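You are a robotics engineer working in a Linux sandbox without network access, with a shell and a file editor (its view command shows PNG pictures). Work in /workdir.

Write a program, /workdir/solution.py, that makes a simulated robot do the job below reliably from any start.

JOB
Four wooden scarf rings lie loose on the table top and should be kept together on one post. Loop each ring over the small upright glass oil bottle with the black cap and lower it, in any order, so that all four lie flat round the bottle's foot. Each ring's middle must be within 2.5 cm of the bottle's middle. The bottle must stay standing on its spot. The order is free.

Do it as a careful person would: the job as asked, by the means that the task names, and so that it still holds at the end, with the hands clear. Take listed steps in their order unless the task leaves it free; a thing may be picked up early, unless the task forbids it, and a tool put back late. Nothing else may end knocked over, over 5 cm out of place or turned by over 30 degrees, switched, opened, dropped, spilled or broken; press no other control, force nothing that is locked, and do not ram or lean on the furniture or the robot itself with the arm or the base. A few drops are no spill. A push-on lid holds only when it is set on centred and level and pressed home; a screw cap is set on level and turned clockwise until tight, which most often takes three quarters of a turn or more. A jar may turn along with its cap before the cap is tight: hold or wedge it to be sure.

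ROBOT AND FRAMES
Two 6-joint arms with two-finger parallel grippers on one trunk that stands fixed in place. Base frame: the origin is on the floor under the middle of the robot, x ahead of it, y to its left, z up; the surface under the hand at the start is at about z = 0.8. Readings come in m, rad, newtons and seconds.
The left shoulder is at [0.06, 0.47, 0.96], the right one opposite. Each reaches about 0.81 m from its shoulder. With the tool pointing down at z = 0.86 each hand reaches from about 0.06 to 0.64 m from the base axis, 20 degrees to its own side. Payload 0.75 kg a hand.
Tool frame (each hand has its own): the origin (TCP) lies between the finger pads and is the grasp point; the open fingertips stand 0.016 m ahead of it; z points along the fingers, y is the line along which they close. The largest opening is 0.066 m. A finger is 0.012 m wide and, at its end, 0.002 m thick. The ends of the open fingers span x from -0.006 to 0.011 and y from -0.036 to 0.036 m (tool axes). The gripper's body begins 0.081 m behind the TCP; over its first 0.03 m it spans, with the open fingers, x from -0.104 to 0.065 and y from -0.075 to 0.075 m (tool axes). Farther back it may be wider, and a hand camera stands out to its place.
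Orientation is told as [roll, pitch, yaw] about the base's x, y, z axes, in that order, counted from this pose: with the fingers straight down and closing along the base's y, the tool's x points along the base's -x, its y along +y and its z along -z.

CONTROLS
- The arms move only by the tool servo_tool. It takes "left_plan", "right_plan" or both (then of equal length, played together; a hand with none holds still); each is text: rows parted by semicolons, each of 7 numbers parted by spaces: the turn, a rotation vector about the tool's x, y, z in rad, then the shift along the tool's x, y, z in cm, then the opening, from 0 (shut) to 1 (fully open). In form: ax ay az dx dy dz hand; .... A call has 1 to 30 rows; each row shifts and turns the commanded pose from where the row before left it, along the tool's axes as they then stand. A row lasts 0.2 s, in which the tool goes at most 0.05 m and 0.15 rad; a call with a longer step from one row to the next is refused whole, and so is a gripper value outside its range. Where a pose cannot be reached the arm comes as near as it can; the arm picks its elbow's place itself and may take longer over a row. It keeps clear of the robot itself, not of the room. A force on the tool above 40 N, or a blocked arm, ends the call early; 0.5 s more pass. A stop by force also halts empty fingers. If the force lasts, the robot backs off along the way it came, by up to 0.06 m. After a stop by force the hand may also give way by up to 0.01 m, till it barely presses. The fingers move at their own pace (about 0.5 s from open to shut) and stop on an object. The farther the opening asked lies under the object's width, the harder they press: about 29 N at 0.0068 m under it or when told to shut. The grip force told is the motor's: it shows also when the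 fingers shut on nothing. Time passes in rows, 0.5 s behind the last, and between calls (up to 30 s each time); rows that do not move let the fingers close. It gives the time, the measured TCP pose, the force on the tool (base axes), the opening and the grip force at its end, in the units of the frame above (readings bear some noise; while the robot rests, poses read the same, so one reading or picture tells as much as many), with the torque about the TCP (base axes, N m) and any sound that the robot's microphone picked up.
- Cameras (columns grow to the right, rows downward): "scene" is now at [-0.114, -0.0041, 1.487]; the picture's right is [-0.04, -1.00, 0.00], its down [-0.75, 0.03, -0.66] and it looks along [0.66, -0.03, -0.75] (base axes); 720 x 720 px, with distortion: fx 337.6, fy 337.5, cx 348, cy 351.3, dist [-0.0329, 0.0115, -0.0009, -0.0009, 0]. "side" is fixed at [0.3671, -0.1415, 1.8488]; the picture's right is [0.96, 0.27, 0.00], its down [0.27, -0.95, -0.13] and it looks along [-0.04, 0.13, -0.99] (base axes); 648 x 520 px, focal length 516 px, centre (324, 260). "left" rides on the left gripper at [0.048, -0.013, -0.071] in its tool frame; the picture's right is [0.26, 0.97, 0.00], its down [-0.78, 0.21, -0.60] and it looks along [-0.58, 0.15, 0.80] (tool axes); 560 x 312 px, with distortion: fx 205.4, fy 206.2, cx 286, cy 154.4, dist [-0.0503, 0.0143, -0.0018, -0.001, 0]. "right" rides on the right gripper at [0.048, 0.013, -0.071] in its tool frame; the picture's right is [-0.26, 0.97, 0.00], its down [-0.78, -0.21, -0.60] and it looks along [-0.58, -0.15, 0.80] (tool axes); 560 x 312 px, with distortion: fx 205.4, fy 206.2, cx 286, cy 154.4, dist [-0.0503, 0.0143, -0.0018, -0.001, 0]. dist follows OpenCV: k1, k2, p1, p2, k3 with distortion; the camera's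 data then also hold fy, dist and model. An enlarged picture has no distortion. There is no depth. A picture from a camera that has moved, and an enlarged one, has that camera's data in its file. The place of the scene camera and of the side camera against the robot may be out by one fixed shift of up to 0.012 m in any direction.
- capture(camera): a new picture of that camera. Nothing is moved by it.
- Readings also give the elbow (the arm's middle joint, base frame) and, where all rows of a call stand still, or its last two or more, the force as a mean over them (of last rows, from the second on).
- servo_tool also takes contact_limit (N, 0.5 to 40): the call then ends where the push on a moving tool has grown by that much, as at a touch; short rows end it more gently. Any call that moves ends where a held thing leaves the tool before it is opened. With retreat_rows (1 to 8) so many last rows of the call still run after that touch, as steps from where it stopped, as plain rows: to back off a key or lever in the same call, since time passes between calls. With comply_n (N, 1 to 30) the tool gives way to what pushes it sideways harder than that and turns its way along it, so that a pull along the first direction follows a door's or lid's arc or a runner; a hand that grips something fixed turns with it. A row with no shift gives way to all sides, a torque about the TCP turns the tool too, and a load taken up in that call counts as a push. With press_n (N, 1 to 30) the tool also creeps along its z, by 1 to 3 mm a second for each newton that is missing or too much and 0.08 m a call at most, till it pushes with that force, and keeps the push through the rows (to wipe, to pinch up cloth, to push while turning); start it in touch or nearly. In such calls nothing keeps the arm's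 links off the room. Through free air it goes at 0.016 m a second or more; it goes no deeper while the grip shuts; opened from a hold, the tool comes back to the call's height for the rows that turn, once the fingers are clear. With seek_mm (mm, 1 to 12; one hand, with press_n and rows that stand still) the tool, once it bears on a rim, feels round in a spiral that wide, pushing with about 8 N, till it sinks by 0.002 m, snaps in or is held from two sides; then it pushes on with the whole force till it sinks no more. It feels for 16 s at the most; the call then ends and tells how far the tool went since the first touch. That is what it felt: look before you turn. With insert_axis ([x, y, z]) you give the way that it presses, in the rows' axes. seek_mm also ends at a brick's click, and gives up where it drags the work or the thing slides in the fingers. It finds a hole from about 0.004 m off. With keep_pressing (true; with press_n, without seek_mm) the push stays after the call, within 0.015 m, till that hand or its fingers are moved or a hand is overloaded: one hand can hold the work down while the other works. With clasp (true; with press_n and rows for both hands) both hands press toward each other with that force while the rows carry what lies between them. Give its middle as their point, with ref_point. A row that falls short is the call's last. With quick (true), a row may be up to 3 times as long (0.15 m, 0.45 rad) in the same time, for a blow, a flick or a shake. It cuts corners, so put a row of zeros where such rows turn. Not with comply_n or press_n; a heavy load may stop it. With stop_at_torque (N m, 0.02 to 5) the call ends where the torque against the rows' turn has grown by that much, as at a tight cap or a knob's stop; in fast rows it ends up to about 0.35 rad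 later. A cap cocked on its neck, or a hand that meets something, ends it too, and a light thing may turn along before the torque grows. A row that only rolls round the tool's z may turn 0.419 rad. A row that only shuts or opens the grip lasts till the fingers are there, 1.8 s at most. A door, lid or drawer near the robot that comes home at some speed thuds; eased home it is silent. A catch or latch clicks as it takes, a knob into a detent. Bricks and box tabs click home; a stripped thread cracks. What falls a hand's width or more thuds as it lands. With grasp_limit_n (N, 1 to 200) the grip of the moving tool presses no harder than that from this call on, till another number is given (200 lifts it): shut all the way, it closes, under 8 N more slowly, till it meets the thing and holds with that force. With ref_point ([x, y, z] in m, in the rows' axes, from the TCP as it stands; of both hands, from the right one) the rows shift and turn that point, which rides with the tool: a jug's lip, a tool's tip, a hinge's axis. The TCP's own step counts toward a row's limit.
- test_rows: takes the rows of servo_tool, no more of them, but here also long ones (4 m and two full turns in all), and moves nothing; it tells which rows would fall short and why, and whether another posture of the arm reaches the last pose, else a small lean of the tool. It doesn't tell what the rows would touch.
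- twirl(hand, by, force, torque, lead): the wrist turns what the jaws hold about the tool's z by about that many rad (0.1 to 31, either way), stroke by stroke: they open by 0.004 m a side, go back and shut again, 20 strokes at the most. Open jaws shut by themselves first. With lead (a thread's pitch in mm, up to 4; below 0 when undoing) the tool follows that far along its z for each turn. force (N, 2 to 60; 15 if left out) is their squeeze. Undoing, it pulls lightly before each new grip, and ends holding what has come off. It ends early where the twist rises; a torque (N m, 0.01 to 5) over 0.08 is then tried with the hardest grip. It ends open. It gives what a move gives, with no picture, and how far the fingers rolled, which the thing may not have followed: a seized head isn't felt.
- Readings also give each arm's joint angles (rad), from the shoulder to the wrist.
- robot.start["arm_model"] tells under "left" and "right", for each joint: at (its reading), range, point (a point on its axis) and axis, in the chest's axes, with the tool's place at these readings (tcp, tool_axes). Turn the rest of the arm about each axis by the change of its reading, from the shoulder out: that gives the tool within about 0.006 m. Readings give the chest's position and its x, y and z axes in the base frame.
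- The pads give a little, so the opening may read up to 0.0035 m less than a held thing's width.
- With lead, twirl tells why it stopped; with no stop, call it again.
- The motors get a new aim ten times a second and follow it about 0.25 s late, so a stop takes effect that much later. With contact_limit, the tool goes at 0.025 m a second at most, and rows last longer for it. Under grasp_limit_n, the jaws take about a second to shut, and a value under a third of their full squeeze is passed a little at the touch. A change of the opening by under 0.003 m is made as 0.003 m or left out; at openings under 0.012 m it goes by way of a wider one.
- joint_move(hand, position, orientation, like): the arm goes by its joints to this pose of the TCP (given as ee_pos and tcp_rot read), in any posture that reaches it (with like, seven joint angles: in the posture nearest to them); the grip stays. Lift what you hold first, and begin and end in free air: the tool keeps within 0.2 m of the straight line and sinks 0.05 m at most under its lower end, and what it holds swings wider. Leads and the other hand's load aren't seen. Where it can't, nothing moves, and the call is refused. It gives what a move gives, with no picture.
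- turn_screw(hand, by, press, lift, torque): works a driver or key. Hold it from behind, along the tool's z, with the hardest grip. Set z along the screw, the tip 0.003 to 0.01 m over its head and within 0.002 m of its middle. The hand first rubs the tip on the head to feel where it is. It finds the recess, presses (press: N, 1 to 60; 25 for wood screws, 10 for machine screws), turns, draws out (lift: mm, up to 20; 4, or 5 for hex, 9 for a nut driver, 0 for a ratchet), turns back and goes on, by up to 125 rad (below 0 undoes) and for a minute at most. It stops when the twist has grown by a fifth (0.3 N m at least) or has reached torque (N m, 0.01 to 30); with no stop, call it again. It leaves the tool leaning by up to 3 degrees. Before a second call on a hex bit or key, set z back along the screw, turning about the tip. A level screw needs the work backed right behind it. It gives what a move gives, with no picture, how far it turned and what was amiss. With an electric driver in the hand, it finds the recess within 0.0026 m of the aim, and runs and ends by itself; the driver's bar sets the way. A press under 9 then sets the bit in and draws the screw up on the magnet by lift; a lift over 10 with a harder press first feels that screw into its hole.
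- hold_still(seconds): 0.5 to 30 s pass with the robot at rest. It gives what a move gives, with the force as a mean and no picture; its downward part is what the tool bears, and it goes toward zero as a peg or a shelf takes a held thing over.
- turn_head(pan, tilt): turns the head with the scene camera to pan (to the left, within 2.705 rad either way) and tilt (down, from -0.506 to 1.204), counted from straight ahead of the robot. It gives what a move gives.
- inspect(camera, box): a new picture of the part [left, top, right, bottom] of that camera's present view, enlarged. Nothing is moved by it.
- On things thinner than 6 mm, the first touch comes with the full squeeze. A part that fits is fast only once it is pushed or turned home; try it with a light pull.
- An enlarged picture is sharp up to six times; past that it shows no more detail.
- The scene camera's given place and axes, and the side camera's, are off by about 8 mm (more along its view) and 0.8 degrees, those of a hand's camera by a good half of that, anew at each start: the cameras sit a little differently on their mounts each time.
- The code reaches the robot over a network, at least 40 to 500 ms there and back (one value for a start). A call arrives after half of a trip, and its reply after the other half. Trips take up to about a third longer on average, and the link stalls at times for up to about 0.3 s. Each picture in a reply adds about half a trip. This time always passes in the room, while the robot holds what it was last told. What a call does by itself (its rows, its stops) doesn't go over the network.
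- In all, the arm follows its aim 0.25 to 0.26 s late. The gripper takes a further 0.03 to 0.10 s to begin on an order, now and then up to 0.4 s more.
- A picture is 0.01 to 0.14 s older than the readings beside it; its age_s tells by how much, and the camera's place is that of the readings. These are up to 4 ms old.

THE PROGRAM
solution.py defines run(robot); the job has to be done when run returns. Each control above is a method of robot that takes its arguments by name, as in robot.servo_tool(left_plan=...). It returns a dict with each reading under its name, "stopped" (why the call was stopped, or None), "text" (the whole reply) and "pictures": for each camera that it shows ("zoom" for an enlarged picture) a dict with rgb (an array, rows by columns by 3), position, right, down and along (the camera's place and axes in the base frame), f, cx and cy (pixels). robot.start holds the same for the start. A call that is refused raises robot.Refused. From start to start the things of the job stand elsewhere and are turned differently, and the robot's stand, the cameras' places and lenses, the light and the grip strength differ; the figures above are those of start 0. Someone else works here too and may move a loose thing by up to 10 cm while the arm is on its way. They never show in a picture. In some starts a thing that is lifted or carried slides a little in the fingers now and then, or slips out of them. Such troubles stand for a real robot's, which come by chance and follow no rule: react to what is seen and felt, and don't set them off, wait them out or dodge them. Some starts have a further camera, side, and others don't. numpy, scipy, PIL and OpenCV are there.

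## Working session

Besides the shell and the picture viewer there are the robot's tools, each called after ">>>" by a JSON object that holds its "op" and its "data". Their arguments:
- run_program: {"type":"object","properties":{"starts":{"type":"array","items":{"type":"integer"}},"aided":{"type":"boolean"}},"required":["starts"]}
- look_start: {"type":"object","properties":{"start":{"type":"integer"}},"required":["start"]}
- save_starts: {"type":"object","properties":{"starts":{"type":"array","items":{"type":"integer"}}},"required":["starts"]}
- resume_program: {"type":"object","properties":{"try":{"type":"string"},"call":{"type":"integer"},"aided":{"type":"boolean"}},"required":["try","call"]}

Start 0 reads:
clock: 0.0
left_ee_pos: [0.3221, 0.1479, 1.0306]
left_tcp_rot: [0.009, 0.007, -0.002]
left_wrist_force: [0.2, 0.5, 0.3]
left_wrist_torque: [0.02, 0.03, -0.02]
left_grip_width: 0.066
left_grasp_force: 0.0
left_joint angles: [0.888, 0.199, 0.0, 1.41, 0.0, 1.543, 0.885]
left_elbow: [0.134, 0.3791, 1.242]
right_ee_pos: [0.2699, -0.1064, 1.0809]
right_tcp_rot: [-0.008, 0.005, 0.002]
right_wrist_force: [-0.3, -0.3, 1.4]
right_wrist_torque: [-0.04, 0.03, 0.05]
right_grip_width: 0.066
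right_grasp_force: 0.1
right_joint angles: [1.047, 0.225, 0.0, 1.206, 0.002, 1.721, 1.045]
right_elbow: [0.1229, -0.362, 1.2391]
chest position: [0.0, -0.0, 0.96]
chest axes: [[1.0, 0.0, 0.0], [0.0, 1.0, 0.0], [0.0, 0.0, 1.0]]
head pan, tilt: [-0.044, 0.85]
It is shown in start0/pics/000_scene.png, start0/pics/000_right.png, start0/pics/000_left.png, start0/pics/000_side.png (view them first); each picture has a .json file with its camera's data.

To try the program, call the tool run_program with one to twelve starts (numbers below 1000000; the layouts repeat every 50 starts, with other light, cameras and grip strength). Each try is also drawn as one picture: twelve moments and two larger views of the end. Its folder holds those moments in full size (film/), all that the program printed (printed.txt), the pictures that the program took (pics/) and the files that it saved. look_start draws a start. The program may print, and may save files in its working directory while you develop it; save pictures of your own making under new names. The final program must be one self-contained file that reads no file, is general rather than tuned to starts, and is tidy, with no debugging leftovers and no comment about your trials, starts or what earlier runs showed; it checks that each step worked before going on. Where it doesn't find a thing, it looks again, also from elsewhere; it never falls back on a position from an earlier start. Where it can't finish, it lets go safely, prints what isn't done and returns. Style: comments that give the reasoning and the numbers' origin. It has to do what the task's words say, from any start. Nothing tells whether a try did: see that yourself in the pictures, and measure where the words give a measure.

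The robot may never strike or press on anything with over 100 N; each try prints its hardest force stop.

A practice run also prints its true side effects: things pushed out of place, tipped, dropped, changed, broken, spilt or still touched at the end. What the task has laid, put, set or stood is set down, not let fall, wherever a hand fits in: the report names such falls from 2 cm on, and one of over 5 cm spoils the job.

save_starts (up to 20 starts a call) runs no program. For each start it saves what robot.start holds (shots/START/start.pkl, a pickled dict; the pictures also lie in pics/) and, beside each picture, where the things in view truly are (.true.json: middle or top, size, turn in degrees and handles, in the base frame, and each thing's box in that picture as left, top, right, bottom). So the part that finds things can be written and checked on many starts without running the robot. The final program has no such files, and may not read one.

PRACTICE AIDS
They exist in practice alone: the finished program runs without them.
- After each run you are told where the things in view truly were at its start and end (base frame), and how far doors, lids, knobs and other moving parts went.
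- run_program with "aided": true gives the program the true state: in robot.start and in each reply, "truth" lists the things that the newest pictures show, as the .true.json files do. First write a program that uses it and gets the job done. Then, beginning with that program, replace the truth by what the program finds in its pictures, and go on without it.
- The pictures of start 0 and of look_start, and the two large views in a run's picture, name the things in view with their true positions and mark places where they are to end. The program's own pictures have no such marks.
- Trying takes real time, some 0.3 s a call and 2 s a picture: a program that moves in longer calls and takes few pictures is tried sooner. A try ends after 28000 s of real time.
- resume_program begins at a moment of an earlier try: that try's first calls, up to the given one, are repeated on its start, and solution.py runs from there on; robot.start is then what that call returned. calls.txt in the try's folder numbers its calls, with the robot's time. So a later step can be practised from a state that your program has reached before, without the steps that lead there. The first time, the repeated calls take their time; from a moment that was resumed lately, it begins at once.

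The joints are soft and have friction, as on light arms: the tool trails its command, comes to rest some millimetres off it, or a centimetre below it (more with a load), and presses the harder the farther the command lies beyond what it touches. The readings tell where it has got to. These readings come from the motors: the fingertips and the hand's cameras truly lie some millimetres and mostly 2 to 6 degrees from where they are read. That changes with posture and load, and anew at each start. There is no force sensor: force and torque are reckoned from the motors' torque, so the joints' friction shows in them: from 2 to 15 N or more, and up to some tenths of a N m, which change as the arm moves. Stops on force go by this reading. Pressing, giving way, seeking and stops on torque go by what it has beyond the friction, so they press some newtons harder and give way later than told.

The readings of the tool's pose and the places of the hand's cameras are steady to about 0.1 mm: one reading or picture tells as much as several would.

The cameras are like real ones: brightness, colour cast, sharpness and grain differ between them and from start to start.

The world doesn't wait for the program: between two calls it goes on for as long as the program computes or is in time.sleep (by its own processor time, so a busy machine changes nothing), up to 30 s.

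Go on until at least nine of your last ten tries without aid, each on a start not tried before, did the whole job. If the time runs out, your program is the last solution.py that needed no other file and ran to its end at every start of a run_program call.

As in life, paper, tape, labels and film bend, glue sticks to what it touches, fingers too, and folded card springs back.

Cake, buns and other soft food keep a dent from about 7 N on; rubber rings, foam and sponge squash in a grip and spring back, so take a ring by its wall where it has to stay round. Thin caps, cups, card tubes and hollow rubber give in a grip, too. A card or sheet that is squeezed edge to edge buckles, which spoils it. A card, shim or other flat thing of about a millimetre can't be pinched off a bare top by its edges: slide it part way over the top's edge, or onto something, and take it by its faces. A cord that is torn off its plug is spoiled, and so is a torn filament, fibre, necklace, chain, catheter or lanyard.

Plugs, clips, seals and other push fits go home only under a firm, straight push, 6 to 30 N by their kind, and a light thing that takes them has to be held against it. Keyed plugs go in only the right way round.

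```bash
cd /workdir; ls -laR . | head -50; for f in start0/pics/*.json; do echo $f; cat $f; echo; done; nproc; python3 -c "import cv2, numpy, scipy; print(cv2.__version__, numpy.__version__, scipy.__version__)"; python3 --version; pip list 2>/dev/null
```

```text
.:
total 16
drwxr-xr-x  4 agent agent 4096 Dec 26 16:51 .
drwxr-xr-x 22 root  root  4096 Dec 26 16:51 ..
drwxr-xr-x  2 agent agent 4096 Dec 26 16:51 pics
drwxr-xr-x  3 agent agent 4096 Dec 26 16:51 start0

./pics:
total 8
drwxr-xr-x 2 agent agent 4096 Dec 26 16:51 .
drwxr-xr-x 4 agent agent 4096 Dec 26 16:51 ..

./start0:
total 12
drwxr-xr-x 3 agent agent 4096 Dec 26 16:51 .
drwxr-xr-x 4 agent agent 4096 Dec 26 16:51 ..
drwxr-xr-x 2 agent agent 4096 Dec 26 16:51 pics

./start0/pics:
total 1480
drwxr-xr-x 2 agent agent   4096 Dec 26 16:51 .
drwxr-xr-x 3 agent agent   4096 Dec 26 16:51 ..
-rw-r--r-- 1 agent agent    276 Jan  1  1970 000_left.json
-rw-r--r-- 1 agent agent 235741 Jan  1  1970 000_left.png
-rw-r--r-- 1 agent agent    280 Jan  1  1970 000_right.json
-rw-r--r-- 1 agent agent 257908 Jan  1  1970 000_right.png
-rw-r--r-- 1 agent agent    278 Jan  1  1970 000_scene.json
-rw-r--r-- 1 agent agent 569119 Jan  1  1970 000_scene.png
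-rw-r--r-- 1 agent agent    197 Jan  1  1970 000_side.json
-rw-r--r-- 1 agent agent 425193 Jan  1  1970 000_side.png
start0/pics/000_left.json
{"position": [0.2739, 0.1346, 1.1021], "right": [-0.2538, 0.9672, 0.009], "down": [0.7797, 0.1991, 0.5938], "along": [0.5725, 0.1578, -0.8046], "f": 205.4, "cx": 286.0, "cy": 154.4, "fy": 206.2, "dist": [-0.0503, 0.0143, -0.0018, -0.001, 0], "model": "radial", "age_s": 0.026}
start0/pics/000_right.json
{"position": [0.2223, -0.0937, 1.1518], "right": [0.2551, 0.9669, -0.0104], "down": [0.7792, -0.1992, 0.5942], "along": [0.5725, -0.1598, -0.8042], "f": 205.4, "cx": 286.0, "cy": 154.4, "fy": 206.2, "dist": [-0.0503, 0.0143, -0.0018, -0.001, 0], "model": "radial", "age_s": 0.039}
start0/pics/000_scene.json
{"position": [-0.114, -0.0041, 1.487], "right": [-0.0445, -0.999, 0.0], "down": [-0.7504, 0.0334, -0.6602], "along": [0.6595, -0.0293, -0.7511], "f": 337.6, "cx": 348.0, "cy": 351.3, "fy": 337.5, "dist": [-0.0329, 0.0115, -0.0009, -0.0009, 0], "model": "radial", "age_s": 0.029}
start0/pics/000_side.json
{"position": [0.3671, -0.1415, 1.8488], "right": [0.9616, 0.2746, 0.0], "down": [0.2722, -0.953, -0.1333], "along": [-0.0366, 0.1282, -0.9911], "f": 516.3, "cx": 324.0, "cy": 260.0, "age_s": 0.031}
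2
4.12.0 2.3.5 1.16.1
Python 3.13.15
```

View /workdir/start0/pics/000_scene.png

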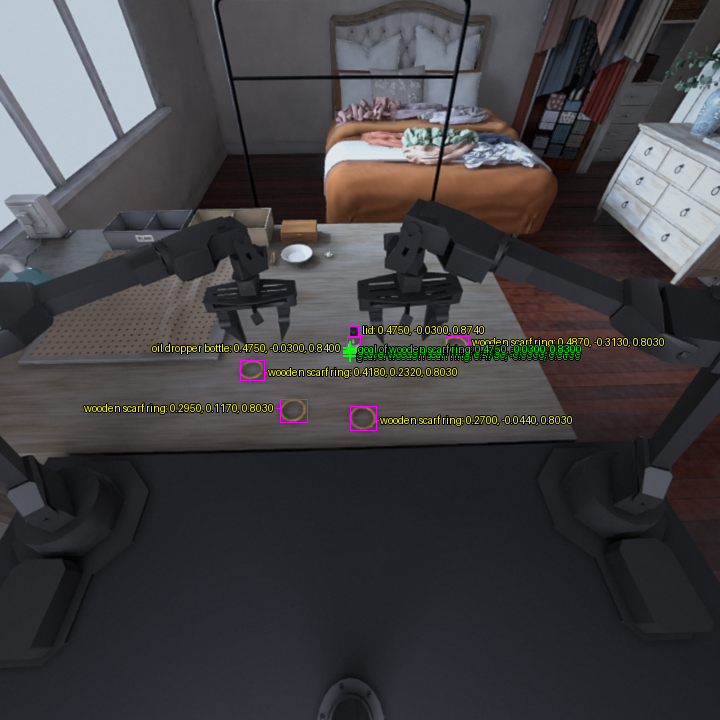

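View /workdir/start0/pics/000_right.png

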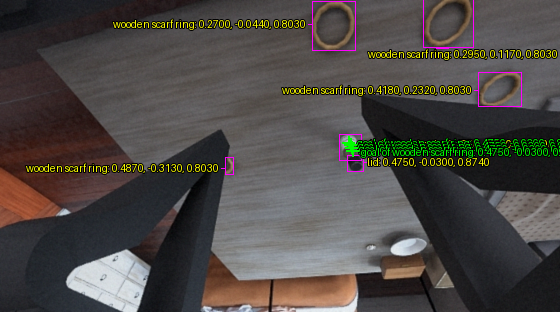

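View /workdir/start0/pics/000_left.png

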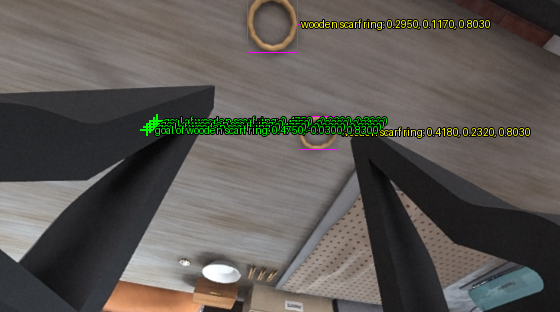

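View /workdir/start0/pics/000_side.png

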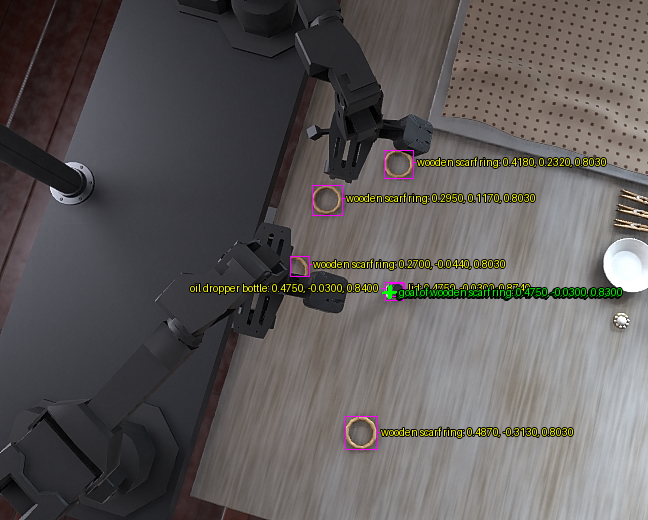

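>>> {"op": "save_starts", "data": {"starts": [0,1,2,3,4,5,6,7,8,9,10,11,12,13,14,15,16,17,18,19]}}

```text
shots/0: start.pkl, pics/000_scene.true.json, pics/000_right.true.json, pics/000_left.true.json, pics/000_side.true.json
shots/1: start.pkl, pics/000_scene.true.json, pics/000_right.true.json, pics/000_left.true.json, pics/000_side.true.json
shots/2: start.pkl, pics/000_scene.true.json, pics/000_right.true.json, pics/000_left.true.json, pics/000_side.true.json
shots/3: start.pkl, pics/000_scene.true.json, pics/000_right.true.json, pics/000_left.true.json, pics/000_side.true.json
shots/4: start.pkl, pics/000_scene.true.json, pics/000_right.true.json, pics/000_left.true.json, pics/000_side.true.json
shots/5: start.pkl, pics/000_scene.true.json, pics/000_right.true.json, pics/000_left.true.json, pics/000_side.true.json
shots/6: start.pkl, pics/000_scene.true.json, pics/000_right.true.json, pics/000_left.true.json, pics/000_side.true.json
shots/7: start.pkl, pics/000_scene.true.json, pics/000_right.true.json, pics/000_left.true.json, pics/000_side.true.json
shots/8: start.pkl, pics/000_scene.true.json, pics/000_right.true.json, pics/000_left.true.json, pics/000_side.true.json
shots/9: start.pkl, pics/000_scene.true.json, pics/000_right.true.json, pics/000_left.true.json, pics/000_side.true.json
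shots/10: start.pkl, pics/000_scene.true.json, pics/000_right.true.json, pics/000_left.true.json, pics/000_side.true.json
shots/11: start.pkl, pics/000_scene.true.json, pics/000_right.true.json, pics/000_left.true.json, pics/000_side.true.json
shots/12: start.pkl, pics/000_scene.true.json, pics/000_right.true.json, pics/000_left.true.json, pics/000_side.true.json
shots/13: start.pkl, pics/000_scene.true.json, pics/000_right.true.json, pics/000_left.true.json, pics/000_side.true.json
shots/14: start.pkl, pics/000_scene.true.json, pics/000_right.true.json, pics/000_left.true.json, pics/000_side.true.json
shots/15: start.pkl, pics/000_scene.true.json, pics/000_right.true.json, pics/000_left.true.json, pics/000_side.true.json
shots/16: start.pkl, pics/000_scene.true.json, pics/000_right.true.json, pics/000_left.true.json, pics/000_side.true.json
shots/17: start.pkl, pics/000_scene.true.json, pics/000_right.true.json, pics/000_left.true.json, pics/000_side.true.json
shots/18: start.pkl, pics/000_scene.true.json, pics/000_right.true.json, pics/000_left.true.json, pics/000_side.true.json
shots/19: start.pkl, pics/000_scene.true.json, pics/000_right.true.json, pics/000_left.true.json, pics/000_side.true.json
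```

```bash
cd /workdir; ls -R shots/0 shots/1; cat shots/0/pics/000_scene.true.json; echo; python3 -c "
import pickle
s=pickle.load(open('shots/0/start.pkl','rb'))
for k,v in s.items():
    if k=='pictures':
        for c,p in v.items(): print(c,{a:(b if a!='rgb' else b.shape) for a,b in p.items()})
    else: print(k,':',v)
"
```

```text
shots/0:
pics
start.pkl

shots/0/pics:
000_left.json
000_left.png
000_left.true.json
000_right.json
000_right.png
000_right.true.json
000_scene.json
000_scene.png
000_scene.true.json
000_side.json
000_side.png
000_side.true.json

shots/1:
pics
start.pkl

shots/1/pics:
000_left.json
000_left.png
000_left.true.json
000_right.json
000_right.png
000_right.true.json
000_scene.json
000_scene.png
000_scene.true.json
000_side.json
000_side.png
000_side.true.json
{"time_s": 0.0, "things": [{"name": "wooden scarf ring", "centre": [0.418, 0.232, 0.803], "size": [0.066, 0.066, 0.01], "yaw": -87.0, "tilt": 0, "foot_top_z": [0.799, 0.808], "box": [240, 360, 264, 380]}, {"name": "sorting table", "top": [0.805, 0.375, 0.8], "size": [1.73, 0.67], "yaw": -90.0}, {"name": "wooden scarf ring", "centre": [0.487, -0.313, 0.803], "size": [0.066, 0.066, 0.01], "yaw": 115.0, "tilt": 0, "foot_top_z": [0.799, 0.808], "box": [445, 336, 468, 354]}, {"name": "wooden scarf ring", "centre": [0.27, -0.044, 0.803], "size": [0.066, 0.066, 0.01], "yaw": 6.0, "tilt": 0, "foot_top_z": [0.799, 0.808], "box": [350, 406, 376, 430]}, {"name": "wooden scarf ring", "centre": [0.295, 0.117, 0.803], "size": [0.066, 0.066, 0.01], "yaw": -43.0, "tilt": 0, "foot_top_z": [0.799, 0.808], "box": [280, 399, 307, 422]}, {"name": "lid", "centre": [0.475, -0.03, 0.874], "size": [0.024, 0.024, 0.018], "yaw": -90.0, "tilt": 0, "foot_top_z": [0.865, 0.883], "box": [349, 326, 358, 337]}, {"name":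 "oil dropper bottle", "centre": [0.475, -0.03, 0.84], "size": [0.032, 0.032, 0.08], "yaw": -90.0, "tilt": 0, "foot_top_z": [0.8, 0.88], "box": [347, 336, 360, 355]}]}
stopped : None
text : clock: 0.0
left_ee_pos: [0.3221, 0.1479, 1.0306]
left_tcp_rot: [0.009, 0.007, -0.002]
left_wrist_force: [0.2, 0.5, 0.3]
left_wrist_torque: [0.02, 0.03, -0.02]
left_grip_width: 0.066
left_grasp_force: 0.0
left_joint angles: [0.888, 0.199, 0.0, 1.41, 0.0, 1.543, 0.885]
left_elbow: [0.134, 0.3791, 1.242]
right_ee_pos: [0.2699, -0.1064, 1.0809]
right_tcp_rot: [-0.008, 0.005, 0.002]
right_wrist_force: [-0.3, -0.3, 1.4]
right_wrist_torque: [-0.04, 0.03, 0.05]
right_grip_width: 0.066
right_grasp_force: 0.1
right_joint angles: [1.047, 0.225, 0.0, 1.206, 0.002, 1.721, 1.045]
right_elbow: [0.1229, -0.362, 1.2391]
chest position: [0.0, -0.0, 0.96]
chest axes: [[1.0, 0.0, 0.0], [0.0, 1.0, 0.0], [0.0, 0.0, 1.0]]
head pan, tilt: [-0.044, 0.85]
clock : 0.0
left_ee_pos : [0.3221, 0.1479, 1.0306]
left_tcp_rot : [0.009, 0.007, -0.002]
left_wrist_force : [0.2, 0.5, 0.3]
left_wrist_torque : [0.02, 0.03, -0.02]
left_grip_width : 0.066
left_grasp_force : 0.0
left_joint angles : [0.888, 0.199, 0.0, 1.41, 0.0, 1.543, 0.885]
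left_elbow : [0.134, 0.3791, 1.242]
right_ee_pos : [0.2699, -0.1064, 1.0809]
right_tcp_rot : [-0.008, 0.005, 0.002]
right_wrist_force : [-0.3, -0.3, 1.4]
right_wrist_torque : [-0.04, 0.03, 0.05]
right_grip_width : 0.066
right_grasp_force : 0.1
right_joint angles : [1.047, 0.225, 0.0, 1.206, 0.002, 1.721, 1.045]
right_elbow : [0.1229, -0.362, 1.2391]
chest position : [0.0, -0.0, 0.96]
chest axes : [[1.0, 0.0, 0.0], [0.0, 1.0, 0.0], [0.0, 0.0, 1.0]]
head pan, tilt : [-0.044, 0.85]
scene {'position': array([-0.114 , -0.0041,  1.487 ]), 'right': array([-0.0445, -0.999 ,  0.    ]), 'down': array([-0.7504,  0.0334, -0.6602]), 'along': array([ 0.6595, -0.0293, -0.7511]), 'f': 337.6, 'cx': 348.0, 'cy': 351.3, 'fy': 337.5, 'dist': array([-0.0329,  0.0115, -0.0009, -0.0009,  0.    ]), 'model': 'radial', 'age_s': 0.029, 'rgb': (720, 720, 3)}
right {'position': array([ 0.2223, -0.0937,  1.1518]), 'right': array([ 0.2551,  0.9669, -0.0104]), 'down': array([ 0.7792, -0.1992,  0.5942]), 'along': array([ 0.5725, -0.1598, -0.8042]), 'f': 205.4, 'cx': 286.0, 'cy': 154.4, 'fy': 206.2, 'dist': array([-0.0503,  0.0143, -0.0018, -0.001 ,  0.    ]), 'model': 'radial', 'age_s': 0.039, 'rgb': (312, 560, 3)}
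left {'position': array([0.2739, 0.1346, 1.1021]), 'right': array([-0.2538,  0.9672,  0.009 ]), 'down': array([0.7797, 0.1991, 0.5938]), 'along': array([ 0.5725,  0.1578, -0.8046]), 'f': 205.4, 'cx': 286.0, 'cy': 154.4, 'fy': 206.2, 'dist': array([-0.0503,  0.0143, -0.0018, -0.001 ,  0.    ]), 'model': 'radial', 'age_s': 0.026, 'rgb': (312, 560, 3)}
side {'position': array([ 0.3671, -0.1415,  1.8488]), 'right': array([0.9616, 0.2746, 0.    ]), 'down': array([ 0.2722, -0.953 , -0.1333]), 'along': array([-0.0366,  0.1282, -0.9911]), 'f': 516.3, 'cx': 324.0, 'cy': 260.0, 'age_s': 0.031, 'rgb': (520, 648, 3)}
arm_model : {'left': {'at': [0.88785, 0.19897, 0.0, 1.4111, 0.00035, 1.54235, 0.88523], 'range': [[-3.05433, 3.05433], [-1.81514, 1.22173], [0.0, 0.0], [0.03491, 3.10669], [-3.05433, 3.05433], [-1.8326, 2.19911], [-3.05433, 3.05433]], 'point': [[0.06, 0.47, -0.048], [0.06, 0.47, 0.0], [0.06, 0.47, 0.0], [0.1343, 0.3787, 0.2823], [0.2604, 0.2237, 0.2745], [0.3235, 0.1462, 0.2705], [0.3227, 0.147, 0.1658]], 'axis': [[0.0, 0.0, -1.0], [0.7757, 0.6311, 0.0], [0.0, 0.0, 0.0], [0.7757, 0.6311, 0.0], [-0.6306, 0.7751, 0.0393], [0.7757, 0.6311, -0.0004], [0.0072, -0.0081, 0.9999]], 'slides': [False, False, False, False, False, False, False], 'tcp': [0.3221, 0.1478, 0.0708], 'tool_axes': [[-1.0, 0.0017, 0.0064], [0.0017, 1.0, 0.0081], [-0.0064, 0.0081, -0.9999]]}, 'right': {'at': [1.04702, 0.22532, 0.0, 1.20655, 0.00122, 1.72072, 1.04493], 'range': [[-3.05433, 3.05433], [-1.81514, 1.22173], [0.0, 0.0], [0.03491, 3.10669], [-3.05433, 3.05433], [-1.8326, 2.19911], [-3.05433, 3.05433]], 'point': [[0.06, -0.47, -0.0481], [0.06, -0.47, 0.0], [0.06, -0.47, 0.0], [0.1225, -0.3617, 0.2791], [0.2216, -0.1902, 0.3068], [0.2712, -0.1044, 0.3207], [0.2705, -0.1054, 0.2159]], 'axis': [[0.0,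 0.0, 1.0], [-0.8659, 0.5002, 0.0], [0.0, 0.0, 0.0], [-0.8659, 0.5002, 0.0], [0.4954, 0.8576, 0.1385], [-0.866, 0.5, 0.0012], [-0.0066, -0.009, -0.9999]], 'slides': [False, False, False, False, False, False, False], 'tcp': [0.2699, -0.1062, 0.1209], 'tool_axes': [[-1.0, -0.0013, 0.0058], [-0.0014, 1.0, -0.009], [-0.0058, -0.009, -0.9999]]}}
```

>>> {"op": "save_starts", "data": {"starts": [20,21,22,23,24,25,26,27,28,29,30,31,32,33,34,35,36,37,38,39]}}

```text
shots/20: start.pkl, pics/000_scene.true.json, pics/000_right.true.json, pics/000_left.true.json, pics/000_side.true.json
shots/21: start.pkl, pics/000_scene.true.json, pics/000_right.true.json, pics/000_left.true.json, pics/000_side.true.json
shots/22: start.pkl, pics/000_scene.true.json, pics/000_right.true.json, pics/000_left.true.json, pics/000_side.true.json
shots/23: start.pkl, pics/000_scene.true.json, pics/000_right.true.json, pics/000_left.true.json, pics/000_side.true.json
shots/24: start.pkl, pics/000_scene.true.json, pics/000_right.true.json, pics/000_left.true.json, pics/000_side.true.json
shots/25: start.pkl, pics/000_scene.true.json, pics/000_right.true.json, pics/000_left.true.json, pics/000_side.true.json
shots/26: start.pkl, pics/000_scene.true.json, pics/000_right.true.json, pics/000_left.true.json, pics/000_side.true.json
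shots/27: start.pkl, pics/000_scene.true.json, pics/000_right.true.json, pics/000_left.true.json, pics/000_side.true.json
shots/28: start.pkl, pics/000_scene.true.json, pics/000_right.true.json, pics/000_left.true.json, pics/000_side.true.json
shots/29: start.pkl, pics/000_scene.true.json, pics/000_right.true.json, pics/000_left.true.json, pics/000_side.true.json
shots/30: start.pkl, pics/000_scene.true.json, pics/000_right.true.json, pics/000_left.true.json, pics/000_side.true.json
shots/31: start.pkl, pics/000_scene.true.json, pics/000_right.true.json, pics/000_left.true.json, pics/000_side.true.json
shots/32: start.pkl, pics/000_scene.true.json, pics/000_right.true.json, pics/000_left.true.json, pics/000_side.true.json
shots/33: start.pkl, pics/000_scene.true.json, pics/000_right.true.json, pics/000_left.true.json, pics/000_side.true.json
shots/34: start.pkl, pics/000_scene.true.json, pics/000_right.true.json, pics/000_left.true.json, pics/000_side.true.json
shots/35: start.pkl, pics/000_scene.true.json, pics/000_right.true.json, pics/000_left.true.json, pics/000_side.true.json
shots/36: start.pkl, pics/000_scene.true.json, pics/000_right.true.json, pics/000_left.true.json, pics/000_side.true.json
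shots/37: start.pkl, pics/000_scene.true.json, pics/000_right.true.json, pics/000_left.true.json, pics/000_side.true.json
shots/38: start.pkl, pics/000_scene.true.json, pics/000_right.true.json, pics/000_left.true.json, pics/000_side.true.json
shots/39: start.pkl, pics/000_scene.true.json, pics/000_right.true.json, pics/000_left.true.json, pics/000_side.true.json
```

```bash
cd /workdir; mkdir -p dev; cat > dev/summ.py <<'E'
import pickle, json, glob, os, numpy as np
for i in range(60):
    if not os.path.exists(f'shots/{i}'): continue
    s=pickle.load(open(f'shots/{i}/start.pkl','rb'))
    th={}
    for f in glob.glob(f'shots/{i}/pics/*.true.json'):
        for t in json.load(open(f))['things']:
            th[(t['name'],tuple(t.get('centre',t.get('top'))))]=t
    print(i, list(s['pictures']), s['left_ee_pos'], s['right_ee_pos'], s['head pan, tilt'], s['pictures']['scene']['position'], s['chest position'])
    for k in sorted(th): print('    ',k,th[k]['size'],th[k].get('yaw'),th[k].get('foot_top_z'))
E
python3 dev/summ.py | head -170
```

```text
0 ['scene', 'right', 'left', 'side'] [0.3221, 0.1479, 1.0306] [0.2699, -0.1064, 1.0809] [-0.044, 0.85] [-0.114  -0.0041  1.487 ] [0.0, -0.0, 0.96]
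     ('lid', (0.475, -0.03, 0.874)) [0.024, 0.024, 0.018] -90.0 [0.865, 0.883]
     ('oil dropper bottle', (0.475, -0.03, 0.84)) [0.032, 0.032, 0.08] -90.0 [0.8, 0.88]
     ('sorting table', (0.805, 0.375, 0.8)) [1.73, 0.67] -90.0 None
     ('wooden scarf ring', (0.27, -0.044, 0.803)) [0.066, 0.066, 0.01] 6.0 [0.799, 0.808]
     ('wooden scarf ring', (0.295, 0.117, 0.803)) [0.066, 0.066, 0.01] -43.0 [0.799, 0.808]
     ('wooden scarf ring', (0.418, 0.232, 0.803)) [0.066, 0.066, 0.01] -87.0 [0.799, 0.808]
     ('wooden scarf ring', (0.487, -0.313, 0.803)) [0.066, 0.066, 0.01] 115.0 [0.799, 0.808]
1 ['scene', 'right', 'left', 'side'] [0.3494, 0.0602, 1.0294] [0.3166, -0.1604, 1.0317] [-0.168, 0.906] [-0.1192 -0.0149  1.4819] [-0.0, -0.0001, 0.96]
     ('lid', (0.475, -0.03, 0.874)) [0.024, 0.024, 0.018] -90.0 [0.865, 0.883]
     ('oil dropper bottle', (0.475, -0.03, 0.84)) [0.032, 0.032, 0.08] -90.0 [0.8, 0.88]Traceback (most recent call last):
  File "/workdir/dev/summ.py", line 10, in <module>
    for k in sorted(th): print('    ',k,th[k]['size'],th[k].get('yaw'),th[k].get('foot_top_z'))
                                        ~~~~~^^^^^^^^
KeyError: 'size'
```

```bash
cd /workdir; cat > dev/summ.py <<'E'
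import pickle, json, glob, os, numpy as np
for i in range(60):
    if not os.path.exists(f'shots/{i}'): continue
    s=pickle.load(open(f'shots/{i}/start.pkl','rb'))
    th={}
    for f in glob.glob(f'shots/{i}/pics/*.true.json'):
        for t in json.load(open(f))['things']:
            if 'size' not in t: continue
            th[(t['name'],tuple(t.get('centre',t.get('top'))))]=t
    print(i, 'side' in s['pictures'], s['left_ee_pos'], s['right_ee_pos'], s['head pan, tilt'], s['pictures']['scene']['position'])
    print('    ', '; '.join(f"{k[0][-6:]} {k[1]} {th[k]['size'][0]}" for k in sorted(th) if k[0]!='lid'))
E
python3 dev/summ.py; cat shots/1/pics/000_scene.true.json
```

```text
0 True [0.3221, 0.1479, 1.0306] [0.2699, -0.1064, 1.0809] [-0.044, 0.85] [-0.114  -0.0041  1.487 ]
     bottle (0.475, -0.03, 0.84) 0.032;  table (0.805, 0.375, 0.8) 1.73; f ring (0.27, -0.044, 0.803) 0.066; f ring (0.295, 0.117, 0.803) 0.066; f ring (0.418, 0.232, 0.803) 0.066; f ring (0.487, -0.313, 0.803) 0.066
1 True [0.3494, 0.0602, 1.0294] [0.3166, -0.1604, 1.0317] [-0.168, 0.906] [-0.1192 -0.0149  1.4819]
     bottle (0.475, -0.03, 0.84) 0.032;  table (0.805, 0.375, 0.8) 1.73; f ring (0.259, 0.08, 0.803) 0.066; f ring (0.265, -0.139, 0.803) 0.066; f ring (0.425, 0.079, 0.803) 0.066; f ring (0.473, -0.299, 0.803) 0.066
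2 True [0.3544, 0.2231, 1.0687] [0.283, -0.061, 1.0573] [-0.15, 0.88] [-0.1171 -0.0135  1.4843]
     bottle (0.475, 0.02, 0.84) 0.032;  table (0.805, 0.425, 0.8) 1.73; f ring (0.247, -0.006, 0.803) 0.066; f ring (0.34, 0.215, 0.803) 0.066; f ring (0.456, -0.101, 0.803) 0.066; f ring (0.47, 0.246, 0.803) 0.066
3 True [0.3241, 0.2643, 1.1178] [0.2877, -0.0381, 1.085] [-0.087, 0.915] [-0.1189 -0.0077  1.4811]
     bottle (0.475, 0.07, 0.84) 0.032;  table (0.805, 0.475, 0.8) 1.73; f ring (0.236, 0.029, 0.803) 0.066; f ring (0.274, 0.139, 0.803) 0.066; f ring (0.4, 0.282, 0.803) 0.066; f ring (0.409, -0.088, 0.803) 0.066
4 True [0.2687, 0.1103, 1.0945] [0.3585, -0.2158, 1.0314] [-0.079, 0.735] [-0.1071 -0.0078  1.4981]
     bottle (0.475, -0.03, 0.84) 0.032;  table (0.805, 0.375, 0.8) 1.73; f ring (0.303, 0.246, 0.803) 0.066; f ring (0.312, -0.256, 0.803) 0.066; f ring (0.315, 0.147, 0.803) 0.066; f ring (0.561, -0.23, 0.803) 0.066
5 True [0.3103, 0.1715, 1.0704] [0.3374, -0.1077, 1.0301] [-0.243, 0.86] [-0.1175 -0.0222  1.486 ]
     bottle (0.525, 0.02, 0.84) 0.032;  table (0.855, 0.425, 0.8) 1.73; f ring (0.328, 0.111, 0.803) 0.066; f ring (0.336, -0.002, 0.803) 0.066; f ring (0.483, 0.128, 0.803) 0.066; f ring (0.552, -0.239, 0.803) 0.066
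6 True [0.2684, 0.1097, 1.0882] [0.267, -0.1131, 1.0896] [-0.187, 0.848] [-0.1154 -0.0173  1.4872]
     bottle (0.475, 0.02, 0.84) 0.032;  table (0.805, 0.425, 0.8) 1.73; f ring (0.321, -0.235, 0.803) 0.066; f ring (0.404, 0.116, 0.803) 0.066; f ring (0.447, -0.303, 0.803) 0.066; f ring (0.448, 0.224, 0.803) 0.066
7 True [0.3215, 0.149, 1.0544] [0.3454, -0.0781, 1.0298] [-0.115, 0.726] [-0.1069 -0.0116  1.4991]
     bottle (0.475, 0.02, 0.84) 0.032;  table (0.805, 0.425, 0.8) 1.73; f ring (0.298, 0.23, 0.803) 0.066; f ring (0.362, -0.136, 0.803) 0.066; f ring (0.451, -0.077, 0.803) 0.066; f ring (0.455, 0.137, 0.803) 0.066
8 True [0.3479, 0.0661, 1.0298] [0.4054, -0.3121, 1.0661] [-0.237, 0.871] [-0.1179 -0.0215  1.4851]
     bottle (0.475, -0.03, 0.84) 0.032;  table (0.805, 0.375, 0.8) 1.73; f ring (0.314, -0.243, 0.803) 0.066; f ring (0.364, 0.036, 0.803) 0.066; f ring (0.415, 0.177, 0.803) 0.066; f ring (0.473, -0.318, 0.803) 0.066
9 True [0.3161, 0.1603, 1.0907] [0.3187, -0.1531, 1.0309] [-0.124, 0.983] [-0.1245 -0.0103  1.4752]
     bottle (0.475, 0.02, 0.84) 0.032;  table (0.805, 0.425, 0.8) 1.73; f ring (0.327, 0.107, 0.803) 0.066; f ring (0.376, -0.112, 0.803) 0.066; f ring (0.511, 0.234, 0.803) 0.066; f ring (0.543, -0.138, 0.803) 0.066
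10 True [0.3994, 0.2328, 1.0313] [0.2739, -0.0953, 1.0853] [-0.19, 1.014] [-0.1278 -0.0152  1.4727]
     bottle (0.475, 0.02, 0.84) 0.032;  table (0.805, 0.425, 0.8) 1.73; f ring (0.28, 0.134, 0.803) 0.066; f ring (0.309, -0.216, 0.803) 0.066; f ring (0.364, -0.047, 0.803) 0.066; f ring (0.534, 0.218, 0.803) 0.066
11 True [0.3235, 0.1444, 1.0312] [0.3185, -0.1556, 1.0321] [-0.188, 0.92] [-0.1205 -0.0165  1.4807]
     bottle (0.525, 0.07, 0.84) 0.032;  table (0.855, 0.475, 0.8) 1.73; f ring (0.341, -0.191, 0.803) 0.066; f ring (0.342, 0.058, 0.803) 0.066; f ring (0.485, 0.219, 0.803) 0.066; f ring (0.575, -0.067, 0.803) 0.066
12 True [0.3359, 0.1125, 1.0305] [0.324, -0.1422, 1.0312] [-0.175, 0.778] [-0.1109 -0.017   1.4938]
     bottle (0.525, -0.03, 0.84) 0.032;  table (0.855, 0.375, 0.8) 1.73; f ring (0.402, 0.074, 0.803) 0.066; f ring (0.43, -0.139, 0.803) 0.066; f ring (0.431, 0.185, 0.803) 0.066; f ring (0.566, -0.131, 0.803) 0.066
13 True [0.3042, 0.7386, 1.0209] [0.2756, -0.0901, 1.0689] [-0.028, 1.035] [-0.1281 -0.0021  1.471 ]
     bottle (0.475, 0.07, 0.84) 0.032;  table (0.805, 0.475, 0.8) 1.73; f ring (0.249, 0.11, 0.803) 0.066; f ring (0.294, -0.041, 0.803) 0.066; f ring (0.424, -0.214, 0.803) 0.066; f ring (0.572, 0.246, 0.803) 0.066
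14 True [0.3253, 0.1403, 1.0302] [0.34, -0.0988, 1.03] [-0.113, 0.89] [-0.1174 -0.0101  1.4833]
     bottle (0.525, 0.07, 0.84) 0.032;  table (0.855, 0.475, 0.8) 1.73; f ring (0.327, 0.137, 0.803) 0.066; f ring (0.377, -0.093, 0.803) 0.066; f ring (0.487, -0.212, 0.803) 0.066; f ring (0.566, 0.222, 0.803) 0.066
15 True [0.3185, 0.1556, 1.031] [0.2724, -0.1004, 1.0744] [-0.159, 0.888] [-0.1178 -0.0143  1.4835]
     bottle (0.475, 0.02, 0.84) 0.032;  table (0.805, 0.425, 0.8) 1.73; f ring (0.313, -0.256, 0.803) 0.066; f ring (0.337, 0.07, 0.803) 0.066; f ring (0.466, -0.147, 0.803) 0.066; f ring (0.495, 0.236, 0.803) 0.066
16 True [0.3213, 0.15, 1.0309] [0.3187, -0.1538, 1.0316] [-0.112, 0.984] [-0.1244 -0.0093  1.4752]
     bottle (0.475, 0.07, 0.84) 0.032;  table (0.805, 0.475, 0.8) 1.73; f ring (0.322, -0.184, 0.803) 0.066; f ring (0.34, 0.072, 0.803) 0.066; f ring (0.489, 0.15, 0.803) 0.066; f ring (0.495, -0.189, 0.803) 0.066
17 True [0.3387, 0.7048, 1.052] [0.315, -0.1622, 1.0926] [-0.23, 0.761] [-0.1109 -0.0225  1.4956]
     bottle (0.525, -0.03, 0.84) 0.032;  table (0.855, 0.375, 0.8) 1.73; f ring (0.321, -0.144, 0.803) 0.066; f ring (0.331, 0.079, 0.803) 0.066; f ring (0.433, -0.222, 0.803) 0.066; f ring (0.574, 0.209, 0.803) 0.066
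18 True [0.3116, 0.168, 1.1017] [0.3489, -0.0604, 1.0298] [-0.028, 0.965] [-0.1224 -0.0024  1.4768]
     bottle (0.475, 0.07, 0.84) 0.032;  table (0.805, 0.475, 0.8) 1.73; f ring (0.294, -0.154, 0.803) 0.066; f ring (0.329, 0.155, 0.803) 0.066; f ring (0.403, 0.354, 0.803) 0.066; f ring (0.52, -0.07, 0.803) 0.066
19 True [0.3144, 0.1632, 1.1046] [0.3665, -0.2017, 1.0311] [-0.08, 0.808] [-0.1115 -0.0076  1.4909]
     bottle (0.475, -0.03, 0.84) 0.032;  table (0.805, 0.375, 0.8) 1.73; f ring (0.242, 0.107, 0.803) 0.066; f ring (0.297, -0.045, 0.803) 0.066; f ring (0.457, 0.233, 0.803) 0.066; f ring (0.562, -0.265, 0.803) 0.066
20 True [0.3386, 0.3046, 1.1068] [0.3531, -0.026, 1.0288] [0.08, 0.876] [-0.1161  0.0072  1.4845]
     bottle (0.475, 0.07, 0.84) 0.032;  table (0.805, 0.475, 0.8) 1.73; f ring (0.298, 0.211, 0.803) 0.066; f ring (0.306, 0.324, 0.803) 0.066; f ring (0.376, 0.067, 0.803) 0.066; f ring (0.501, -0.206, 0.803) 0.066
21 True [0.3175, 0.1562, 1.0306] [0.2761, -0.0888, 1.0829] [-0.056, 0.789] [-0.1102 -0.0054  1.4927]
     bottle (0.475, -0.03, 0.84) 0.032;  table (0.805, 0.375, 0.8) 1.73; f ring (0.338, -0.011, 0.803) 0.066; f ring (0.348, 0.241, 0.803) 0.066; f ring (0.481, 0.11, 0.803) 0.066; f ring (0.485, -0.23, 0.803) 0.066
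22 True [0.2735, 0.0976, 1.0951] [0.3699, -0.1957, 1.031] [-0.014, 0.846] [-1.1380e-01 -1.3000e-03  1.4872e+00]
     bottle (0.475, 0.02, 0.84) 0.032;  table (0.805, 0.425, 0.8) 1.73; f ring (0.237, 0.07, 0.803) 0.066; f ring (0.366, -0.22, 0.803) 0.066; f ring (0.458, 0.191, 0.803) 0.066; f ring (0.51, -0.08, 0.803) 0.066
23 True [0.3257, 0.7176, 1.0176] [0.2642, -0.1196, 1.0855] [-0.236, 0.883] [-0.1189 -0.0212  1.4839]
     bottle (0.475, 0.02, 0.84) 0.032;  table (0.805, 0.425, 0.8) 1.73; f ring (0.251, 0.096, 0.803) 0.066; f ring (0.317, -0.241, 0.803) 0.066; f ring (0.441, -0.08, 0.803) 0.066; f ring (0.578, 0.213, 0.803) 0.066
24 True [0.2993, 0.1896, 1.1267] [0.2819, -0.0691, 1.062] [-0.162, 0.991] [-0.1256 -0.0133  1.4745]
     bottle (0.475, 0.02, 0.84) 0.032;  table (0.805, 0.425, 0.8) 1.73; f ring (0.278, 0.104, 0.803) 0.066; f ring (0.387, -0.009, 0.803) 0.066; f ring (0.403, -0.209, 0.803) 0.066; f ring (0.404, 0.292, 0.803) 0.066
25 True [0.3288, 0.1316, 1.0311] [0.3238, -0.1449, 1.0309] [0.051, 0.887] [-0.1167  0.0046  1.4836]
     bottle (0.475, 0.02, 0.84) 0.032;  table (0.805, 0.425, 0.8) 1.73; f ring (0.279, -0.146, 0.803) 0.066; f ring (0.299, 0.28, 0.803) 0.066; f ring (0.468, -0.306, 0.803) 0.066; f ring (0.469, 0.179, 0.803) 0.066
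26 True [0.3235, 0.1441, 1.0312] [0.3283, -0.1337, 1.0526] [-0.068, 0.834] [-0.1131 -0.0064  1.4885]
     bottle (0.475, 0.02, 0.84) 0.032;  table (0.805, 0.425, 0.8) 1.73; f ring (0.305, 0.269, 0.803) 0.066; f ring (0.449, -0.147, 0.803) 0.066; f ring (0.481, 0.254, 0.803) 0.066; f ring (0.554, -0.212, 0.803) 0.066
27 True [0.3042, 0.7385, 1.0185] [0.332, -0.1224, 1.0313] [-0.009, 0.998] [-1.2500e-01 -8.0000e-04  1.4741e+00]
     bottle (0.525, 0.02, 0.84) 0.032;  table (0.855, 0.425, 0.8) 1.73; f ring (0.299, 0.269, 0.803) 0.066; f ring (0.352, -0.192, 0.803) 0.066; f ring (0.463, -0.22, 0.803) 0.066; f ring (0.575, 0.31, 0.803) 0.066
28 True [0.31, 0.1719, 1.085] [0.3341, -0.1174, 1.0304] [0.054, 0.792] [-0.1104  0.0052  1.4924]
     bottle (0.475, 0.02, 0.84) 0.032;  table (0.805, 0.425, 0.8) 1.73; f ring (0.237, 0.178, 0.803) 0.066; f ring (0.265, -0.089, 0.803) 0.066; f ring (0.388, 0.326, 0.803) 0.066; f ring (0.571, -0.215, 0.803) 0.066
29 True [0.299, 0.1912, 1.12] [0.3263, -0.1376, 1.051] [0.002, 0.827] [-1.1240e-01  2.0000e-04  1.4891e+00]
     bottle (0.525, 0.07, 0.84) 0.032;  table (0.855, 0.475, 0.8) 1.73; f ring (0.287, 0.175, 0.803) 0.066; f ring (0.32, -0.186, 0.803) 0.066; f ring (0.533, -0.166, 0.803) 0.066; f ring (0.554, 0.311, 0.803) 0.066
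30 True [0.2589, 0.1315, 1.1028] [0.3303, -0.1283, 1.0307] [-0.171, 0.892] [-0.1181 -0.0153  1.4832]
     bottle (0.475, 0.02, 0.84) 0.032;  table (0.805, 0.425, 0.8) 1.73; f ring (0.272, 0.012, 0.803) 0.066; f ring (0.305, -0.221, 0.803) 0.066; f ring (0.338, 0.202, 0.803) 0.066; f ring (0.464, -0.07, 0.803) 0.066
31 True [0.3111, 0.1697, 1.0688] [0.3305, -0.1271, 1.0305] [-0.164, 0.901] [-0.1188 -0.0146  1.4823]
     bottle (0.475, 0.02, 0.84) 0.032;  table (0.805, 0.425, 0.8) 1.73; f ring (0.234, 0.108, 0.803) 0.066; f ring (0.363, -0.089, 0.803) 0.066; f ring (0.388, -0.233, 0.803) 0.066; f ring (0.436, 0.249, 0.803) 0.066
32 True [0.3144, 0.1638, 1.0741] [0.3366, -0.1097, 1.0305] [0.049, 0.92] [-0.119   0.0044  1.4806]
     bottle (0.475, 0.02, 0.84) 0.032;  table (0.805, 0.425, 0.8) 1.73; f ring (0.241, -0.165, 0.803) 0.066; f ring (0.249, 0.232, 0.803) 0.066; f ring (0.383, -0.226, 0.803) 0.066; f ring (0.448, 0.225, 0.803) 0.066
33 True [0.338, 0.1066, 1.0305] [0.3129, -0.165, 1.1027] [0.0, 0.979] [-1.2350e-01  1.0000e-04  1.4756e+00]
     bottle (0.525, 0.02, 0.84) 0.032;  table (0.855, 0.425, 0.8) 1.73; f ring (0.361, 0.055, 0.803) 0.066; f ring (0.452, -0.084, 0.803) 0.066; f ring (0.494, 0.234, 0.803) 0.066; f ring (0.581, -0.288, 0.803) 0.066
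34 True [0.269, 0.1091, 1.0793] [0.3306, -0.128, 1.0308] [-0.155, 0.698] [-0.106  -0.0159  1.5018]
     bottle (0.525, 0.02, 0.84) 0.032;  table (0.855, 0.425, 0.8) 1.73; f ring (0.335, -0.189, 0.803) 0.066; f ring (0.411, -0.057, 0.803) 0.066; f ring (0.454, 0.235, 0.803) 0.066; f ring (0.459, 0.124, 0.803) 0.066
35 True [0.315, 0.1615, 1.0973] [0.2773, -0.0844, 1.0702] [-0.11, 0.892] [-0.1175 -0.0099  1.4832]
     bottle (0.475, 0.07, 0.84) 0.032;  table (0.805, 0.475, 0.8) 1.73; f ring (0.307, 0.065, 0.803) 0.066; f ring (0.328, -0.08, 0.803) 0.066; f ring (0.425, -0.248, 0.803) 0.066; f ring (0.515, 0.24, 0.803) 0.066
36 True [0.302, 0.1854, 1.0802] [0.2766, -0.0868, 1.0529] [0.017, 1.079] [-1.3180e-01  1.3000e-03  1.4677e+00]
     bottle (0.475, 0.07, 0.84) 0.032;  table (0.805, 0.475, 0.8) 1.73; f ring (0.249, 0.111, 0.803) 0.066; f ring (0.372, -0.032, 0.803) 0.066; f ring (0.386, -0.223, 0.803) 0.066; f ring (0.4, 0.233, 0.803) 0.066
37 True [0.3654, 0.2038, 1.0318] [0.2764, -0.0893, 1.0862] [-0.077, 0.962] [-0.1224 -0.0065  1.4771]
     bottle (0.475, 0.02, 0.84) 0.032;  table (0.805, 0.425, 0.8) 1.73; f ring (0.285, -0.084, 0.803) 0.066; f ring (0.311, 0.207, 0.803) 0.066; f ring (0.438, -0.276, 0.803) 0.066; f ring (0.51, 0.163, 0.803) 0.066
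38 True [0.3257, 0.139, 1.0303] [0.3367, -0.1082, 1.03] [-0.229, 0.845] [-0.116  -0.0213  1.4875]
     bottle (0.475, -0.03, 0.84) 0.032;  table (0.805, 0.375, 0.8) 1.73; f ring (0.257, 0.155, 0.803) 0.066; f ring (0.288, -0.129, 0.803) 0.066; f ring (0.364, 0.194, 0.803) 0.066; f ring (0.493, -0.152, 0.803) 0.066
39 True [0.3768, 0.2447, 1.0312] [0.3435, -0.0854, 1.03] [0.072, 0.756] [-0.1082  0.0071  1.4961]
     bottle (0.475, 0.07, 0.84) 0.032;  table (0.805, 0.475, 0.8) 1.73; f ring (0.316, 0.31, 0.803) 0.066; f ring (0.405, -0.274, 0.803) 0.066; f ring (0.409, -0.116, 0.803) 0.066; f ring (0.443, 0.169, 0.803) 0.066
{"time_s": 0.0, "things": [{"name": "wooden scarf ring", "centre": [0.425, 0.079, 0.803], "size": [0.066, 0.066, 0.01], "yaw": 135.0, "tilt": 0, "foot_top_z": [0.799, 0.808], "box": [244, 339, 273, 362]}, {"name": "sorting table", "top": [0.805, 0.375, 0.8], "size": [1.73, 0.67], "yaw": -90.0}, {"name": "wooden scarf ring", "centre": [0.473, -0.299, 0.803], "size": [0.066, 0.066, 0.01], "yaw": 124.0, "tilt": 0, "foot_top_z": [0.799, 0.808], "box": [408, 306, 435, 326]}, {"name": "wooden scarf ring", "centre": [0.265, -0.139, 0.803], "size": [0.066, 0.066, 0.01], "yaw": -70.0, "tilt": 0, "foot_top_z": [0.799, 0.808], "box": [357, 387, 389, 416]}, {"name": "wooden scarf ring", "centre": [0.259, 0.08, 0.803], "size": [0.066, 0.066, 0.01], "yaw": -144.0, "tilt": 0, "foot_top_z": [0.799, 0.808], "box": [243, 405, 277, 434]}, {"name": "lid", "centre": [0.475, -0.03, 0.874], "size": [0.024, 0.024, 0.018], "yaw": -90.0, "tilt": 0, "foot_top_z": [0.865, 0.883], "box": [299, 300, 310, 312]}, {"name": "oil dropper bottle", "centre": [0.475, -0.03, 0.84], "size": [0.032, 0.032, 0.08], "yaw": -90.0, "tilt": 0, "foot_top_z": [0.8, 0.88], "box": [298, 311, 313, 334]},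 {"name": "right table drawer", "centre": [0.388, -0.162, 0.676], "moves": "slides", "axis": [-1.0, 0.0, 0.0], "now": 0.0, "shut_open": [0.0, 0.3]}]}
```

```bash
cd /workdir; cat > dev/mont.py <<'E'
import pickle, sys, cv2, numpy as np
ids=[int(a) for a in sys.argv[3:]]
cam=sys.argv[1]
ims=[]
for i in ids:
    s=pickle.load(open(f'shots/{i}/start.pkl','rb'))
    im=s['pictures'][cam]['rgb'][...,::-1].copy()
    if cam=='scene': im=im[150:510]
    cv2.putText(im,str(i),(5,20),0,0.7,(0,255,255),2)
    ims.append(im)
n=2 if cam!='x' else 3
rows=[np.hstack(ims[k:k+n]) for k in range(0,len(ims),n)]
cv2.imwrite(sys.argv[2],np.vstack(rows))
E
python3 dev/mont.py scene dev/m1.png 1 2 3 4 5 6 7 8; python3 dev/mont.py left dev/m2.png 1 2 3 4 5 6 7 8;  python3 dev/mont.py side dev/m3.png 1 2 3 4
```

```text
(no output)
```

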